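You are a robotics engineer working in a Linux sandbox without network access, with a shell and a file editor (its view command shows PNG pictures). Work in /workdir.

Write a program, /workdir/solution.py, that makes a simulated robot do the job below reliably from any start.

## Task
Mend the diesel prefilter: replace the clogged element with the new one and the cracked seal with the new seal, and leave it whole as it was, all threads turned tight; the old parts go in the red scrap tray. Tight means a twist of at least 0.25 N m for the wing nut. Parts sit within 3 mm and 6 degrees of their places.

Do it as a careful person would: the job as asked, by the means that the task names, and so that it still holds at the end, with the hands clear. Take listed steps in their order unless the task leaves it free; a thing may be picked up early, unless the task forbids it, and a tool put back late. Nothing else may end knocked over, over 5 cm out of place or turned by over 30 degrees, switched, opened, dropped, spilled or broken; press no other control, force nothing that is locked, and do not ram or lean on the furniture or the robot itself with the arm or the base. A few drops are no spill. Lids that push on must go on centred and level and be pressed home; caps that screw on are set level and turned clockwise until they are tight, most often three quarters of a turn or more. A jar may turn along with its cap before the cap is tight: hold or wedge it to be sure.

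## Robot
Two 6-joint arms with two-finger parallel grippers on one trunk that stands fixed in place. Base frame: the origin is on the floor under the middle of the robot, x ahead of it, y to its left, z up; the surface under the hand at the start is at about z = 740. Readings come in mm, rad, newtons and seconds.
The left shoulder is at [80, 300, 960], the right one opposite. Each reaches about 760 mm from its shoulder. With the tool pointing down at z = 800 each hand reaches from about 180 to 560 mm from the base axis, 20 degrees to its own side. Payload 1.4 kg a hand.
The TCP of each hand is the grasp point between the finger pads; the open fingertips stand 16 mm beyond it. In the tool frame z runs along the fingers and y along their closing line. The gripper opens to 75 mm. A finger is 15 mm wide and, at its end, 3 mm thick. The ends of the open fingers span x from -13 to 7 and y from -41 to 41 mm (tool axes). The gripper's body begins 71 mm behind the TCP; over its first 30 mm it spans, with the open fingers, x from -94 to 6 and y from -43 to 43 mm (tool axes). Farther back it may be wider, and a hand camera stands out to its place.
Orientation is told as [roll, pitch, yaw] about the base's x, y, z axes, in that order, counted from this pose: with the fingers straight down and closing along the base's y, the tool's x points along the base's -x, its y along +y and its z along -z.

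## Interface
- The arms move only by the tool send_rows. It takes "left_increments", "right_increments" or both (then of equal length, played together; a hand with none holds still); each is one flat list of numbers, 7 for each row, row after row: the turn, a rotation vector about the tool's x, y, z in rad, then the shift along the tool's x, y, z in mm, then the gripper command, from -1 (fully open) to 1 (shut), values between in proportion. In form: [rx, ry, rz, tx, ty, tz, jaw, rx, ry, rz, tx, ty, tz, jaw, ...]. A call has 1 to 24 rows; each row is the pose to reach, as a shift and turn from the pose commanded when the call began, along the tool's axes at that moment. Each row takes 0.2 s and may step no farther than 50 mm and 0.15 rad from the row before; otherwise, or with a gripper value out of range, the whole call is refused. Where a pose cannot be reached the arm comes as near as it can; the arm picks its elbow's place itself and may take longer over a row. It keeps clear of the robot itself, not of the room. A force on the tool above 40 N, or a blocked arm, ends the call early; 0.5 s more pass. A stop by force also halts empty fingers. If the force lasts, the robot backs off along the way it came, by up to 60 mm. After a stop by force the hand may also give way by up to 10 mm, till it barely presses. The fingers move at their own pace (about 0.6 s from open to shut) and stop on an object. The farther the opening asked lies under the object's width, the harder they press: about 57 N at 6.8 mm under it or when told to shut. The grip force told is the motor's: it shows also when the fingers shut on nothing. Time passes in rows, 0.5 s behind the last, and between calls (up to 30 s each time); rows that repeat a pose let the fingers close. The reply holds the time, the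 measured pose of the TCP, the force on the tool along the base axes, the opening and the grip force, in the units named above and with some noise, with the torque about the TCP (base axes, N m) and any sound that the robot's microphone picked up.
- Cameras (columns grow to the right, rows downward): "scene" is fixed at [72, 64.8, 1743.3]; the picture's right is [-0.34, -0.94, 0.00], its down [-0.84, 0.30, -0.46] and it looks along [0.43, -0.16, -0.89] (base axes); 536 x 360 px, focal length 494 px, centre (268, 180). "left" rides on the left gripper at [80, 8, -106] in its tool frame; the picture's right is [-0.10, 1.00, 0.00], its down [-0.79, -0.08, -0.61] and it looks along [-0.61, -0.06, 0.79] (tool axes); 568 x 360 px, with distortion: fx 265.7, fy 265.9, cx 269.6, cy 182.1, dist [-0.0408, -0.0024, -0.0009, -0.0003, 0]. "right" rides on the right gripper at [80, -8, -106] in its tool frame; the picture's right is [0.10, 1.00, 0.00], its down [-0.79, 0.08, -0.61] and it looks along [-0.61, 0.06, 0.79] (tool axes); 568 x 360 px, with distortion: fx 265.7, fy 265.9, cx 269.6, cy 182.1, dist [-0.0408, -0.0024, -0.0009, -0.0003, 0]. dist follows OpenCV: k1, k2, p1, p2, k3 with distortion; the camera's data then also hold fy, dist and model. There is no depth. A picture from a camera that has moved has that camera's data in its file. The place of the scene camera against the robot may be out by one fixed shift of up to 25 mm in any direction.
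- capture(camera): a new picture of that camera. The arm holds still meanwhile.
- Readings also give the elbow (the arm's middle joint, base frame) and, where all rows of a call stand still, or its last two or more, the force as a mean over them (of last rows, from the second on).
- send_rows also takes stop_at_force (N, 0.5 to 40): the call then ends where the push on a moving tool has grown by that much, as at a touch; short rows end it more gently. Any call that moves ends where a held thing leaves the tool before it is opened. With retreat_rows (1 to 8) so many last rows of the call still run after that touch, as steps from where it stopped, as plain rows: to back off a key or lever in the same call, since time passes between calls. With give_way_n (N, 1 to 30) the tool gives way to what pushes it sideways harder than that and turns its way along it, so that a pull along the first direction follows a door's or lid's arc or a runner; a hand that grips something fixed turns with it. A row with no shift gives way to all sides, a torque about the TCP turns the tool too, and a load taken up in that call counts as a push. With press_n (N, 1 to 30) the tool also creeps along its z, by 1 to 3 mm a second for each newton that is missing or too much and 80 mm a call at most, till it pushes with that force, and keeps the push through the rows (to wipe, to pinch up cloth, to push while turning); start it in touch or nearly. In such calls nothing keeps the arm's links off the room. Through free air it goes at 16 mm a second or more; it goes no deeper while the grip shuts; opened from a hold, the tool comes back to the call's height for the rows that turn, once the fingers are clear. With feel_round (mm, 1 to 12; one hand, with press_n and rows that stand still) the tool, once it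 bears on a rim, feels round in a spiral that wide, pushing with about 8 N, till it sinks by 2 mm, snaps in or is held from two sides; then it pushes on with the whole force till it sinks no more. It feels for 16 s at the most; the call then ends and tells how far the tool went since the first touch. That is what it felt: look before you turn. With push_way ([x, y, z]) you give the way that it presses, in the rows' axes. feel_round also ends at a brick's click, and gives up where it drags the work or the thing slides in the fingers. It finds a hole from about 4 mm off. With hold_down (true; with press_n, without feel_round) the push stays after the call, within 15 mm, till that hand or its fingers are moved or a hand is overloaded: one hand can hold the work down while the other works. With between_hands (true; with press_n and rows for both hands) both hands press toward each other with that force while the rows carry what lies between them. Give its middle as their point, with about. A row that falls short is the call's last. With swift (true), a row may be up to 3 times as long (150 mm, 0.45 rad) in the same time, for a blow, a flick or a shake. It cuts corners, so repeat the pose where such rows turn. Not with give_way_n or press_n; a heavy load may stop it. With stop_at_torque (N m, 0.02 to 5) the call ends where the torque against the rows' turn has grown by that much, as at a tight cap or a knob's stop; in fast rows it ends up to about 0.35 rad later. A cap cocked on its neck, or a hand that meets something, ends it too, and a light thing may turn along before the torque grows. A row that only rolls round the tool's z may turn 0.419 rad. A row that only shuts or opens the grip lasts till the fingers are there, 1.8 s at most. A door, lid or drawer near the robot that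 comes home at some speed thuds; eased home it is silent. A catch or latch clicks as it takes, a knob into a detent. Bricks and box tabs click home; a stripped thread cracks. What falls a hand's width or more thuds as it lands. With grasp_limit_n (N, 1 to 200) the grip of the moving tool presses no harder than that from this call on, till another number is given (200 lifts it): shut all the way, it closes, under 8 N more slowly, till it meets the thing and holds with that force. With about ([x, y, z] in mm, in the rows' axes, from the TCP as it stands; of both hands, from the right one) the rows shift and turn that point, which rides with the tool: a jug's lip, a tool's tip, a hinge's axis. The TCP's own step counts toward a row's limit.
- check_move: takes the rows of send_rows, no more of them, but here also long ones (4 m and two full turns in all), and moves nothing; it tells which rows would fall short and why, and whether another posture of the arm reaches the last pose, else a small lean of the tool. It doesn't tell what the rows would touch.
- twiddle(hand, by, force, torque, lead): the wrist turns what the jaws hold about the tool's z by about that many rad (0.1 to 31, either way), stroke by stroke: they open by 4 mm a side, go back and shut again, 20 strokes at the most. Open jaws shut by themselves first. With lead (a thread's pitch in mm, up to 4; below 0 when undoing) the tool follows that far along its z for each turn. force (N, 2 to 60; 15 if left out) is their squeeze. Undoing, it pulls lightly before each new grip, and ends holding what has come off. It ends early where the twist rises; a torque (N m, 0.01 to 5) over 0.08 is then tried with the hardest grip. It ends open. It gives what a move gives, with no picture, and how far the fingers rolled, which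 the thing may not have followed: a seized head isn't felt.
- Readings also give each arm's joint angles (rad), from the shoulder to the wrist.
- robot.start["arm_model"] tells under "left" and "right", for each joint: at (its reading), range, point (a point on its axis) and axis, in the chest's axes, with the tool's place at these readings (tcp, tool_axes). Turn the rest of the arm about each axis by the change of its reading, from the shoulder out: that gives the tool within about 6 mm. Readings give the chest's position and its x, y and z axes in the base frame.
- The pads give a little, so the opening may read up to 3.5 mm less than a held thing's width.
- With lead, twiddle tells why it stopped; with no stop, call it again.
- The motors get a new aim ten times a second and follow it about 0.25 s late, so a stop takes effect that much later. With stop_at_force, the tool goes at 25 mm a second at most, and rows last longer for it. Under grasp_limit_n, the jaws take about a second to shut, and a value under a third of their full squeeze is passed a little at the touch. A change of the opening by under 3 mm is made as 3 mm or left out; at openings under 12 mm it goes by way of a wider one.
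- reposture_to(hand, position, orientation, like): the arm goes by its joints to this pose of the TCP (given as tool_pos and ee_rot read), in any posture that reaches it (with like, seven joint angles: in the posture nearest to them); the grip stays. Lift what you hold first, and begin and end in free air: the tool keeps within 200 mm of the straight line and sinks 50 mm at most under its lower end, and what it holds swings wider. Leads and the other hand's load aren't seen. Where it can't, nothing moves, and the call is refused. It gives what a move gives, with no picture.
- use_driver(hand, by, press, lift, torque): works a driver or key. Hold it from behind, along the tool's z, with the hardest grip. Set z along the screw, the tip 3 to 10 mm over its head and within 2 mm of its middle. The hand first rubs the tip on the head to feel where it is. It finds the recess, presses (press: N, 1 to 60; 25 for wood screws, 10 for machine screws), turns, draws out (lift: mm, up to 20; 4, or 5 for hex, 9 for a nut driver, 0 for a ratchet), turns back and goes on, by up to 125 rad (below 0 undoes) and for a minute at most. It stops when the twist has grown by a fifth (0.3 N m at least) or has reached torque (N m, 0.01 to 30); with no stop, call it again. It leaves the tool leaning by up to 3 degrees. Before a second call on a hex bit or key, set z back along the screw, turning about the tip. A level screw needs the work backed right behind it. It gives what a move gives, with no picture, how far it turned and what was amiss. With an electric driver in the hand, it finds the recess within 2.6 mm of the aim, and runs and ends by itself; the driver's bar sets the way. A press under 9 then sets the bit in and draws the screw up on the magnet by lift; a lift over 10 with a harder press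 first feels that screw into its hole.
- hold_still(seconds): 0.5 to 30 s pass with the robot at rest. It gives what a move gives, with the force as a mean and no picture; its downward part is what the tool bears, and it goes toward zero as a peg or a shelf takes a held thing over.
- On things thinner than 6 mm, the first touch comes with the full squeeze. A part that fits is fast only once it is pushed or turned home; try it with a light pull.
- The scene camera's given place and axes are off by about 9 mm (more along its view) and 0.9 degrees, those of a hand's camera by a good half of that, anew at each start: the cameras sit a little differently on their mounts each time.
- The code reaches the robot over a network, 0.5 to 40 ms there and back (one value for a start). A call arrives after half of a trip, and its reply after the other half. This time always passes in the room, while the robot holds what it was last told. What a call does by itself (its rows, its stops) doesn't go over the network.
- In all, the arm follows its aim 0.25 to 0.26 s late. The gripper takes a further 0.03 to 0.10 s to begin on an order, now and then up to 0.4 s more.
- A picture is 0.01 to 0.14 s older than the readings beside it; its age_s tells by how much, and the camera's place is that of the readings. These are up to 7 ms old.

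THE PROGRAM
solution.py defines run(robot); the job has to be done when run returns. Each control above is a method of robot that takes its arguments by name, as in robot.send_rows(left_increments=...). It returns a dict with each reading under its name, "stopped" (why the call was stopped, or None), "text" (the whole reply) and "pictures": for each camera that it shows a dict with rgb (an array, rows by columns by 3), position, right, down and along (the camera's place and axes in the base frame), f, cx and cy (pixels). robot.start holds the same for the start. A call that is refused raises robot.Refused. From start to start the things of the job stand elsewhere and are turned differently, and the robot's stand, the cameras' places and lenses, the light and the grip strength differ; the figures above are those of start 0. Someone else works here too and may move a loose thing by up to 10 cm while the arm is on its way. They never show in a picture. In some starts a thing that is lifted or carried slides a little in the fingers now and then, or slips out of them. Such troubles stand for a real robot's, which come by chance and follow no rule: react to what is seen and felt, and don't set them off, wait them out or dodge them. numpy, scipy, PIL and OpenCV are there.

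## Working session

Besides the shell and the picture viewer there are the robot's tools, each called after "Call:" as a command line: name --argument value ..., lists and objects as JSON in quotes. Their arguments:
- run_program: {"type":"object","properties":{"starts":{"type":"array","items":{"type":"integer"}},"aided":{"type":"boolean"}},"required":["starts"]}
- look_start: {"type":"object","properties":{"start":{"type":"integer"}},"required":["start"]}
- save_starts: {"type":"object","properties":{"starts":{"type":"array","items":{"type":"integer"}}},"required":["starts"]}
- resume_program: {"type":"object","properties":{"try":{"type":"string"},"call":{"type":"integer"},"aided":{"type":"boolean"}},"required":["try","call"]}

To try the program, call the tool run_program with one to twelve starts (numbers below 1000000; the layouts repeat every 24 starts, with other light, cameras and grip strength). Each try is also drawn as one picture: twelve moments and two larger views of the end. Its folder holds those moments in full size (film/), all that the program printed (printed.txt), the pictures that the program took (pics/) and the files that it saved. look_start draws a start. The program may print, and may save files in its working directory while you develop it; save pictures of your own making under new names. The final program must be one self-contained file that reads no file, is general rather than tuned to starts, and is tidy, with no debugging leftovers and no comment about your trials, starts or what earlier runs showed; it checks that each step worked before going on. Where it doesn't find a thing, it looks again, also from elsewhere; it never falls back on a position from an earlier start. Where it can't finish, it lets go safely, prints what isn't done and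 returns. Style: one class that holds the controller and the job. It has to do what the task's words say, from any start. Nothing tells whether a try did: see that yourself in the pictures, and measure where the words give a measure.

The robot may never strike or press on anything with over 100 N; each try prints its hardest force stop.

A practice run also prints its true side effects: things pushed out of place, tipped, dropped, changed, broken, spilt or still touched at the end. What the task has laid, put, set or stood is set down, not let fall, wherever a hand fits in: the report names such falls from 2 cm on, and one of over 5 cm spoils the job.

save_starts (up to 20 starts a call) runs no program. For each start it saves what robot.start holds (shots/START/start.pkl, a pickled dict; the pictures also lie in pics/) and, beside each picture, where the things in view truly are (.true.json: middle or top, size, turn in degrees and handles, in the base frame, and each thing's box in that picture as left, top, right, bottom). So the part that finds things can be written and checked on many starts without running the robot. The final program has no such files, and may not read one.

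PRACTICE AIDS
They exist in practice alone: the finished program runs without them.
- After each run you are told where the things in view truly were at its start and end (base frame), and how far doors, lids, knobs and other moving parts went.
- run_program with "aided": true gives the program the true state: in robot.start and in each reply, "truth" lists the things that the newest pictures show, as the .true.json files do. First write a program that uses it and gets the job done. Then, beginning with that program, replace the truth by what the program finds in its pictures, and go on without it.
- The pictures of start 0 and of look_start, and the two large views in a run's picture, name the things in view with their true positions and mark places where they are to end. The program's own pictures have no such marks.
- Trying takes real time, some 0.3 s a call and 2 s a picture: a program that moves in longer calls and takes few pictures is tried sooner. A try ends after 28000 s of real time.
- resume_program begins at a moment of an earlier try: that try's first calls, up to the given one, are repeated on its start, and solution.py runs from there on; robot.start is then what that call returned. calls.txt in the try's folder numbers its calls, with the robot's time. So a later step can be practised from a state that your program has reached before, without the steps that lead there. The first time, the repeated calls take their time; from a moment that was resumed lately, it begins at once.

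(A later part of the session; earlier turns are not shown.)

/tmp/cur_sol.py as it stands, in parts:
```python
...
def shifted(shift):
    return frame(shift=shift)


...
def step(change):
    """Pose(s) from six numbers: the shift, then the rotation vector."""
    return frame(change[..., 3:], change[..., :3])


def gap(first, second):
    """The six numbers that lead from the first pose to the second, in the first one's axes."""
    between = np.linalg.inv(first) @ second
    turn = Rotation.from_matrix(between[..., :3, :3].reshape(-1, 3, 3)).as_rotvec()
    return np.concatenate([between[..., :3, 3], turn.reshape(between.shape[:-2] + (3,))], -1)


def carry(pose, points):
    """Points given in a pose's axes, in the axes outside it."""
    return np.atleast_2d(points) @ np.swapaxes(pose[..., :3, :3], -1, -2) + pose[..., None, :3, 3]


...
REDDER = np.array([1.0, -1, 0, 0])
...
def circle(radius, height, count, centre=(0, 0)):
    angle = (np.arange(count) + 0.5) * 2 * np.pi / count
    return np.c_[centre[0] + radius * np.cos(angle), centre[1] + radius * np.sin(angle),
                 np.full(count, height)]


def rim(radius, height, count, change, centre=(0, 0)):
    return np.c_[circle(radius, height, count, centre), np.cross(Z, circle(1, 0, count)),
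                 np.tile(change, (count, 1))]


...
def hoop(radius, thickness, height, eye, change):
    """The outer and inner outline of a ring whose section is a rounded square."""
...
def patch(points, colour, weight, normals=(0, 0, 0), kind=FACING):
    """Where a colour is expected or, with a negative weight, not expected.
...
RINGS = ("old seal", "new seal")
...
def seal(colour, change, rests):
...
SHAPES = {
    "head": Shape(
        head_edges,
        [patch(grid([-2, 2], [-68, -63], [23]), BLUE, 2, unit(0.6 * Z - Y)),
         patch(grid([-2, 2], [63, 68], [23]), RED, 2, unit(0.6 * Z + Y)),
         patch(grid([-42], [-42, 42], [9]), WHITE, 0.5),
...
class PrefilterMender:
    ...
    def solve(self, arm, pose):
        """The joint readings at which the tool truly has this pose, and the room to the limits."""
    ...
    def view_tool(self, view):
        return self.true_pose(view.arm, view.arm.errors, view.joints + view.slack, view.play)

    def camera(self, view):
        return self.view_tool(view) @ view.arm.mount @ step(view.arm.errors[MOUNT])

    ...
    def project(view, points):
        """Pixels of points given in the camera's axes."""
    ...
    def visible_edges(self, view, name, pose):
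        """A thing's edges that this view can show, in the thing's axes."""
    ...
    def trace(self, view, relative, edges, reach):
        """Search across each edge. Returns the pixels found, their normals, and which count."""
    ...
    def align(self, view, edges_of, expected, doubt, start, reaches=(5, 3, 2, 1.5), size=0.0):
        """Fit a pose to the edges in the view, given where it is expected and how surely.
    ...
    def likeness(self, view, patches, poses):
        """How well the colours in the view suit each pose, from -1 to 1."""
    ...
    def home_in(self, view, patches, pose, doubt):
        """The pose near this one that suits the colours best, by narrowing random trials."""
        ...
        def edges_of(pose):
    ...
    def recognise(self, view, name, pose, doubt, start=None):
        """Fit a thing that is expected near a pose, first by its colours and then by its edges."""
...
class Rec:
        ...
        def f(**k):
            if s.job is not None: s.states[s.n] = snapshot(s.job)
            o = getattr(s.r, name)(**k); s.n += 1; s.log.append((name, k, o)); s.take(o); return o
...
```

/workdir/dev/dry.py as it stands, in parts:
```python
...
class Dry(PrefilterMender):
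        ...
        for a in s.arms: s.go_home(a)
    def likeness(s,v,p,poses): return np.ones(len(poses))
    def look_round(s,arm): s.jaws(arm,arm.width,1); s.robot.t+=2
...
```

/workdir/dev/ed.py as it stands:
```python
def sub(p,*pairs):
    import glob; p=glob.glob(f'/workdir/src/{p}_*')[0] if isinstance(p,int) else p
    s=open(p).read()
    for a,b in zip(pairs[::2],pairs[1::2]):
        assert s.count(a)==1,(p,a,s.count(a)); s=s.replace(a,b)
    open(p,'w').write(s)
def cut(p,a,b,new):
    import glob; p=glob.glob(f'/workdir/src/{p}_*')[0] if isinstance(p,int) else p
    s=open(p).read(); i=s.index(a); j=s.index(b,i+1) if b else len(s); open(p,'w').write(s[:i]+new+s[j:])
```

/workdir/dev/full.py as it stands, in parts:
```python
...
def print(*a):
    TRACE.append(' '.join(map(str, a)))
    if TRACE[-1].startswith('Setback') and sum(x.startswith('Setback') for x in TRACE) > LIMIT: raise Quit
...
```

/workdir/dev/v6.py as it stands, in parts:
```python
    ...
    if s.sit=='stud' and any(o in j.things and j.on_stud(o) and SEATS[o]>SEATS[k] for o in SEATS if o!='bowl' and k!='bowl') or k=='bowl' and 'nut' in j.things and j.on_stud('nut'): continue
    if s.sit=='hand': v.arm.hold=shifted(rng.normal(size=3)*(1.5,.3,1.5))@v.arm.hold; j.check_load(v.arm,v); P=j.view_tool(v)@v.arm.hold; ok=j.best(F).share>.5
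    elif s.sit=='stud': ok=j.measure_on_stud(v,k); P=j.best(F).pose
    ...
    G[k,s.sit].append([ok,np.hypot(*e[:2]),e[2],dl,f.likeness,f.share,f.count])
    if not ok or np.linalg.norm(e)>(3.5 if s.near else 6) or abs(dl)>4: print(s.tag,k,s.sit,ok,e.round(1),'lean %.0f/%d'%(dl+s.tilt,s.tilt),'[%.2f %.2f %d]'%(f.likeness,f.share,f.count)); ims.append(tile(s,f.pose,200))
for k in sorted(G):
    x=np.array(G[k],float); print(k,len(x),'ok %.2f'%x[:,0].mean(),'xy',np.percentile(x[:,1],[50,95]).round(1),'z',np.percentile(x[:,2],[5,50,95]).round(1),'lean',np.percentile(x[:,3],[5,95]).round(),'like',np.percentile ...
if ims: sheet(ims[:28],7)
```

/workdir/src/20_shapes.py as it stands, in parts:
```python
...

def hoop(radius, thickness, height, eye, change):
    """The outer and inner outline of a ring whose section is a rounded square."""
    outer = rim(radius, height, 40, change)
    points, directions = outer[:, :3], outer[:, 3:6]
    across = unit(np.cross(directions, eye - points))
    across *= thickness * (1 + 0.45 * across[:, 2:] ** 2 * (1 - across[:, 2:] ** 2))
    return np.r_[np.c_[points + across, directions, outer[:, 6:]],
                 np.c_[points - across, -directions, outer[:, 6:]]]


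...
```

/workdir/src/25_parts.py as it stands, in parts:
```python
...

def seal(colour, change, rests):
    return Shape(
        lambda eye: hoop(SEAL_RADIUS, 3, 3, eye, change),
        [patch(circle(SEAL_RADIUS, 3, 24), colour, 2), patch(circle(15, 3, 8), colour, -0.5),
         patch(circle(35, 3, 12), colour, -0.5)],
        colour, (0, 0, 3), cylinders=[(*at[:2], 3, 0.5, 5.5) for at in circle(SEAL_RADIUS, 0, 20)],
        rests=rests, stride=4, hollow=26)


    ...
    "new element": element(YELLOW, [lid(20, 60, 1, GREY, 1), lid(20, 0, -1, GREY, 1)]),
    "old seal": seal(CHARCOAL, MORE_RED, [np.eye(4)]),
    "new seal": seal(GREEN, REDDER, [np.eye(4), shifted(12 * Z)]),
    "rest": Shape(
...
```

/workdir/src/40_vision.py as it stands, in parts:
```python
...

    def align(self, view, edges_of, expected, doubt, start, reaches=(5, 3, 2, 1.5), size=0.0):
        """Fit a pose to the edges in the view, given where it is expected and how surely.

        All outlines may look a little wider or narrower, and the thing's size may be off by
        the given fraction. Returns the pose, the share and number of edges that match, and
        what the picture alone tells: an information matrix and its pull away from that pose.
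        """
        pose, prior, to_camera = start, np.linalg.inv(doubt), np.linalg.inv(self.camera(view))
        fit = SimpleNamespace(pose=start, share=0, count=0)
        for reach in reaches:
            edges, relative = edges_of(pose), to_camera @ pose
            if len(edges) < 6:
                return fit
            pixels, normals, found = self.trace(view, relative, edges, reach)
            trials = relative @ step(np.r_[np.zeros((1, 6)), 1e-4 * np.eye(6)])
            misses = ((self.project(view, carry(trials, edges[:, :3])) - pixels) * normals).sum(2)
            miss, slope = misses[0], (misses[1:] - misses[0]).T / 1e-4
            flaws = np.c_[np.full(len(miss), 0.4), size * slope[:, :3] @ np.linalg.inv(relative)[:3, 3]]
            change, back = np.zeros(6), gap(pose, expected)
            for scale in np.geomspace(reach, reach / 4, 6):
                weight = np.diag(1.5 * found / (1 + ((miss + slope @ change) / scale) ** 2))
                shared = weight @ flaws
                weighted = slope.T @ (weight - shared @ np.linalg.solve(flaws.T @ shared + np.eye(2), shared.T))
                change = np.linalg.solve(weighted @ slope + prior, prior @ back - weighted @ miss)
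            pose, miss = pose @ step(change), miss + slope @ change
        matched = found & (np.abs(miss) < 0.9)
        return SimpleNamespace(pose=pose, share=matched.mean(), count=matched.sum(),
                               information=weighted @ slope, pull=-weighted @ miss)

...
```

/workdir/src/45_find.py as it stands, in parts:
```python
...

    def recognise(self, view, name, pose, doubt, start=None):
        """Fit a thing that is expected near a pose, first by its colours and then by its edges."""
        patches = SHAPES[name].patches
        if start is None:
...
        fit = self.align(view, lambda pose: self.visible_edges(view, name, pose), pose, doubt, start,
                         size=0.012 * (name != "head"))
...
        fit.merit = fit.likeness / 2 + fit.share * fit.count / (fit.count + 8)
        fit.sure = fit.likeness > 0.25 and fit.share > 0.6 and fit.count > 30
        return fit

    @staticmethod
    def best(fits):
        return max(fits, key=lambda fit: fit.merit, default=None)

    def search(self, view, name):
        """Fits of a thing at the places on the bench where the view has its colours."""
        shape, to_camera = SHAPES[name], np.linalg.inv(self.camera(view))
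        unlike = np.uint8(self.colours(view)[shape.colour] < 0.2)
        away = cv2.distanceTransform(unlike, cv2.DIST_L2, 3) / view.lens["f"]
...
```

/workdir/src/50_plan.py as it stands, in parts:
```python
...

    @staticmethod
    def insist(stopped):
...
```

```bash
cd /workdir && python3 - <<'E'
import sys; sys.path.insert(0,'dev')
from ed import *
cut(40,"    def align(","    def likeness(",'''    def align(self, view, edges_of, expected, doubt, start, reaches=(5, 3, 2, 1.5)):
        """Fit a pose to the edges in the view, given where it is expected and how surely.

        Returns the pose, the share and number of edges that match, and what the picture
        alone tells: an information matrix and its pull away from the fitted pose.
        """
        pose, prior, to_camera = start, np.linalg.inv(doubt), np.linalg.inv(self.camera(view))
        for reach in reaches:
            edges, relative = edges_of(pose), to_camera @ pose
            if len(edges) < 6:
                return SimpleNamespace(pose=start, share=0, count=0)
            pixels, normals, found = self.trace(view, relative, edges, reach)
            trials = relative @ step(np.r_[np.zeros((1, 6)), 1e-4 * np.eye(6)])
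            misses = ((self.project(view, carry(trials, edges[:, :3])) - pixels) * normals).sum(2)
            miss, slope = misses[0], (misses[1:] - misses[0]).T / 1e-4
            change, back = np.zeros(6), gap(pose, expected)
            for scale in np.geomspace(reach, reach / 4, 6):
                weighted = slope.T * 1.5 * found / (1 + ((miss + slope @ change) / scale) ** 2)
                change = np.linalg.solve(weighted @ slope + prior, prior @ back - weighted @ miss)
            pose, miss = pose @ step(change), miss + slope @ change
        matched = found & (np.abs(miss) < 0.9)
        return SimpleNamespace(pose=pose, share=matched.mean(), count=matched.sum(),
                               information=weighted @ slope, pull=-weighted @ miss)

''')
cut(45,"    def recognise(","    @staticmethod",'''    def recognise(self, view, name, pose, doubt, start=None):
        """Fit a thing that is expected near a pose, first by its colours and then by its edges.

        Its apparent size gives its distance only to a percent or two, so that counts less.
        """
        patches = SHAPES[name].patches
        if start is None:
            start = self.home_in(view, patches, pose, doubt)
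        ray = np.r_[0.015 * (np.linalg.inv(pose) @ self.camera(view))[:3, 3], 0, 0, 0]
        apparent = doubt + np.outer(ray, ray)
        fit = self.align(view, lambda pose: self.visible_edges(view, name, pose), pose, apparent, start)
        fit.likeness = self.likeness(view, patches, fit.pose[None])[0]
        change = gap(pose, fit.pose)
        pull = np.linalg.solve(apparent, change)
        fit.pose = pose @ step(doubt @ pull)
        fit.merit = fit.likeness / 2 + fit.share * fit.count / (fit.count + 8) - 0.004 * change @ pull
        fit.sure = fit.likeness > 0.25 and fit.share > 0.6 and fit.count > 30
        return fit

''')
sub(20,'def hoop(radius, thickness, height, eye, change):','def hoop(radius, thickness, height, eye, change, sparse):',
'''    """The outer and inner outline of a ring whose section is a rounded square."""
    outer = rim(radius, height, 40, change)''','''    """The outer and, more sparsely, the inner outline of a ring whose section is a rounded square."""
    outer = rim(radius, height, 60, change)''',"-directions, outer[:, 6:]]]","-directions, outer[:, 6:]][::sparse]]")
sub(25,"def seal(colour, change, rests):","def seal(colour, change, sparse, rests):","eye, change),\n        [patch(circle(SEAL","eye, change, sparse),\n        [patch(circle(SEAL","MORE_RED, [","MORE_RED, 5, [","GREEN, REDDER, [","GREEN, REDDER, 2, [")
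sub('/workdir/dev/v6.py',"if s.sit=='hand': v.arm.hold=shifted(rng.normal(size=3)*(1.5,.3,1.5))@v.arm.hold;",
"if k=='tray' and (v.arm.load or s.dist<220) or s.sit=='stud' and k in RINGS and s.dist<200: continue\n    if s.sit=='hand':\n        if not s.near: continue\n        W=j.view_tool(v); m=HT[k]/2*Z; v.arm.hold=shifted(rng.normal(size=3)*(1.2,.3,1.2)+(carry(s.P,m)-carry(W@v.arm.hold,m))[0]@W[:3,:3]*(1,0,1))@v.arm.hold;",
"print(s.tag,k,s.sit,ok,e.round(1),'lean %.0f/%d'%(dl+s.tilt,s.tilt),'[%.2f %.2f %d]'%(f.likeness,f.share,f.count));","len(ims)<21 and print(s.tag,k,s.sit,ok,e.round(1),'lean %.0f/%d'%(dl+s.tilt,s.tilt),'[%.2f %.2f %d]'%(f.likeness,f.share,f.count));","ims[:28]","ims[:21]")
E
export OMP_NUM_THREADS=1; python3 dev/v6.py '041*' 'old seal' 'new seal' 'old element' 'new element' collar nut bowl tray
```

```text
121/209 old seal stud True [-0.2  0.1 -1.4] lean 8/2 [0.90 0.78 51]
121/372 collar hand False [-1.  -0.3 -2.3] lean 1/0 [0.09 0.41 23]
122/216 old seal stud True [ 0.4  0.1 -2.4] lean 7/1 [0.80 0.78 50]
122/222 old seal stud True [ 0.7  0.5 -2.4] lean 6/1 [0.71 0.77 50]
122/310 new seal stud True [-1.7  1.2  3.2] lean 6/7 [0.81 0.97 70]
122/343 new element bench True [ 3.4 -0.9 -1.5] lean 1/0 [0.91 0.85 82]
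122/346 new element bench True [ 3.8  0.3 -0.3] lean 2/0 [0.81 0.86 83]
123/377 bowl bench False [ 0.5 -2.4 -0.3] lean 0/0 [0.81 0.57 49]
123/433 nut stud True [ 3.9  1.9 -2.8] lean 0/17 [0.82 0.78 49]
123/436 nut stud False [ 3.7  3.  -3.8] lean 1/17 [0.80 0.55 35]
123/439 nut stud True [ 0.9  5.3 -3.2] lean 1/17 [0.72 0.58 38]
123/490 nut stud False [ 0.3 -0.1  5.9] lean 0/0 [0.84 0.45 31]
128/171 tray bench True [ 6.4  2.2 -0.3] lean 1/0 [0.91 0.67 40]
128/224 old seal stud True [ 2.  -1.3 -2.8] lean 8/4 [0.78 0.83 55]
131/160 new element bench False [ 3.3 -1.  -3. ] lean 0/0 [0.17 0.92 34]
131/240 old seal tray True [-0.6 -0.8  1.3] lean 5/0 [0.46 0.72 52]
131/304 new seal stud True [-1.7 -1.4  3.8] lean 9/10 [0.89 0.91 71]
133/117 nut bench True [ 6.4  1.7 -1. ] lean 0/0 [0.96 0.94 58]
134/106 new seal bench True [ 0.5 -9.  -0.8] lean 1/0 [0.76 0.71 51]
134/219 old seal stud True [ 0.2 -0.6  0.3] lean 10/5 [0.54 0.95 35]
143/213 old seal stud True [ 0.5 -0.  -4. ] lean 8/3 [0.80 0.73 47]
('bowl', 'bench') 20 ok 0.90 xy [0.8 2.5] z [-0.8  0.6  1.4] lean [0. 1.] like [0.81 0.94] share [0.58 0.91]
('bowl', 'hand') 16 ok 1.00 xy [0.9 1.7] z [-0.7  0.2  1.2] lean [-1. -0.] like [0.3 0.4] share [0.74 0.87]
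('bowl', 'stud') 21 ok 1.00 xy [0.6 1.1] z [-0.5  0.6  2.3] lean [0. 1.] like [0.4 0.8] share [0.78 0.84]
('collar', 'bench') 24 ok 1.00 xy [1.6 4.1] z [-1.1  0.1  1.3] lean [0. 0.] like [0.81 0.89] share [0.88 0.95]
('collar', 'hand') 6 ok 0.83 xy [0.4 1. ] z [-1.8  0.5  1. ] lean [0. 1.] like [-0.27  0.  ] share [0.49 0.77]
('collar', 'stud') 22 ok 1.00 xy [0.2 0.6] z [0.3 0.8 1.7] lean [0. 0.] like [0.52 0.64] share [0.8 0.9]
('new element', 'bench') 23 ok 0.96 xy [1.4 3.8] z [-1.5  0.1  1.6] lean [0. 2.] like [0.39 0.64] share [0.8  0.89]
('new element', 'hand') 6 ok 1.00 xy [1.6 1.9] z [0.6 1.1 1.5] lean [-0.  0.] like [0.37 0.51] share [0.73 0.83]
('new element', 'stud') 6 ok 1.00 xy [0.7 1.3] z [0.3 1.1 1.2] lean [0. 0.] like [0.58 0.65] share [0.83 0.91]
('new seal', 'bench') 28 ok 1.00 xy [2.  4.6] z [-0.9  0.3  2. ] lean [0. 0.] like [0.83 0.98] share [0.79 0.94]
('new seal', 'hand') 51 ok 1.00 xy [0.9 1.9] z [-0.2  1.   1.9] lean [-0.  1.] like [0.61 0.67] share [0.89 0.94]
('new seal', 'stud') 26 ok 1.00 xy [0.9 2.5] z [-1.9  0.8  3.2] lean [-1.  1.] like [0.53 0.79] share [0.93 0.97]
('nut', 'bench') 23 ok 1.00 xy [1.2 5.1] z [-1.2  0.3  1.5] lean [0. 0.] like [0.75 0.92] share [0.78 0.87]
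('nut', 'hand') 6 ok 1.00 xy [0.8 1.5] z [-0.7  0.   0.9] lean [0. 2.] like [0.65 0.68] share [0.94 0.97]
('nut', 'stud') 56 ok 0.96 xy [0.3 1.7] z [-0.9  0.3  0.9] lean [-4.  1.] like [0.75 0.83] share [0.65 0.89]
('old element', 'stud') 8 ok 1.00 xy [0.4 0.8] z [0.3 0.5 1.3] lean [0. 1.] like [0.59 0.64] share [0.94 0.97]
('old element', 'tray') 37 ok 1.00 xy [1.4 2.9] z [-1.1  0.2  1.4] lean [0. 1.] like [0.77 0.85] share [0.9  0.94]
('old seal', 'bench') 1 ok 1.00 xy [0.7 0.7] z [0.5 0.5 0.5] lean [1. 1.] like [0.6 0.6] share [0.86 0.86]
('old seal', 'stud') 25 ok 1.00 xy [0.8 2.5] z [-2.9 -1.   0.8] lean [-1.  6.] like [0.67 0.78] share [0.66 0.81]
('old seal', 'tray') 16 ok 1.00 xy [1.6 2.3] z [0.6 1.8 3.5] lean [0. 2.] like [0.67 0.9 ] share [0.72 0.84]
('tray', 'bench') 44 ok 1.00 xy [2.  4.2] z [-0.3  0.8  2.2] lean [0. 1.] like [0.58 0.8 ] share [0.67 0.85]
```

View /tmp/m.png

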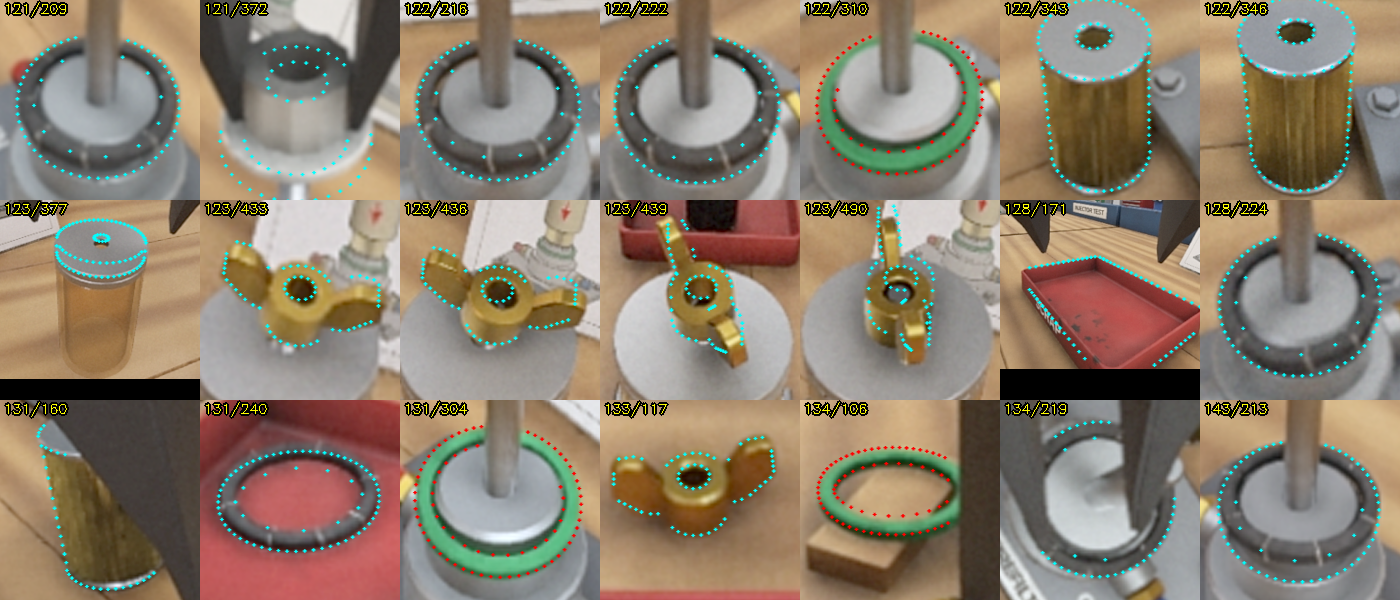

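```bash
cd /workdir && wc -l src/*.py && ls dev runs | head -120
```

```text
   94 src/10_head.py
  144 src/20_shapes.py
  209 src/25_parts.py
   61 src/27_grips.py
  257 src/30_class.py
  276 src/40_vision.py
  192 src/45_find.py
  180 src/50_plan.py
  162 src/60_handle.py
  260 src/70_job.py
    4 src/90_run.py
 1839 total
dev:
calls.py
dry.py
dryall
ds.py
e1.py
e10.py
e11.py
e12.py
e13.py
e14.py
e15.py
e16.py
e17.py
e18.py
e19.py
e2.py
e3.py
e4.py
e5.py
e6.py
e7.py
e8.py
e9.py
ed.py
finger.pkl
fitkin.py
fitkin2.py
full.py
geo.py
geo1.py
geo2.py
geo3.py
kin.py
lg.py
lib0.py
lib1.py
mk
mont.py
ortho.py
rec.py
sfm.py
sfm_004_start1.pkl
sfm_004_start1f.pkl
t.py
tb
true4.pkl
true4b.pkl
v1.py
v2.py
v3.py
v4.py
v5.py
v6.py
vis0.py
x1.py

runs:
003_start0
004_start1
004_start23
005_start1
006_start16
007_start16
008_start16
009_start16
010_start16
011_start16
012_start16
013_start16
014_start16
015_start16
016_start16
017_start16
018_start16
019_start16
020_start16
021_start16
022_start16
023_start16
024_start16
025_start16
026_start16
027_start16
028_start16
029_start16
030_start16
031_start16
032_start16
033_start16
034_start16
035_start16
036_start16
037_start100
037_start101
037_start102
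037_start103
037_start104
037_start105
037_start106
037_start107
037_start96
037_start97
037_start98
037_start99
038_start108
038_start109
038_start110
038_start111
038_start113
038_start115
038_start117
038_start118
039_start0
039_start16
040_start0
040_start16
041_start121
041_start122
041_start123
```

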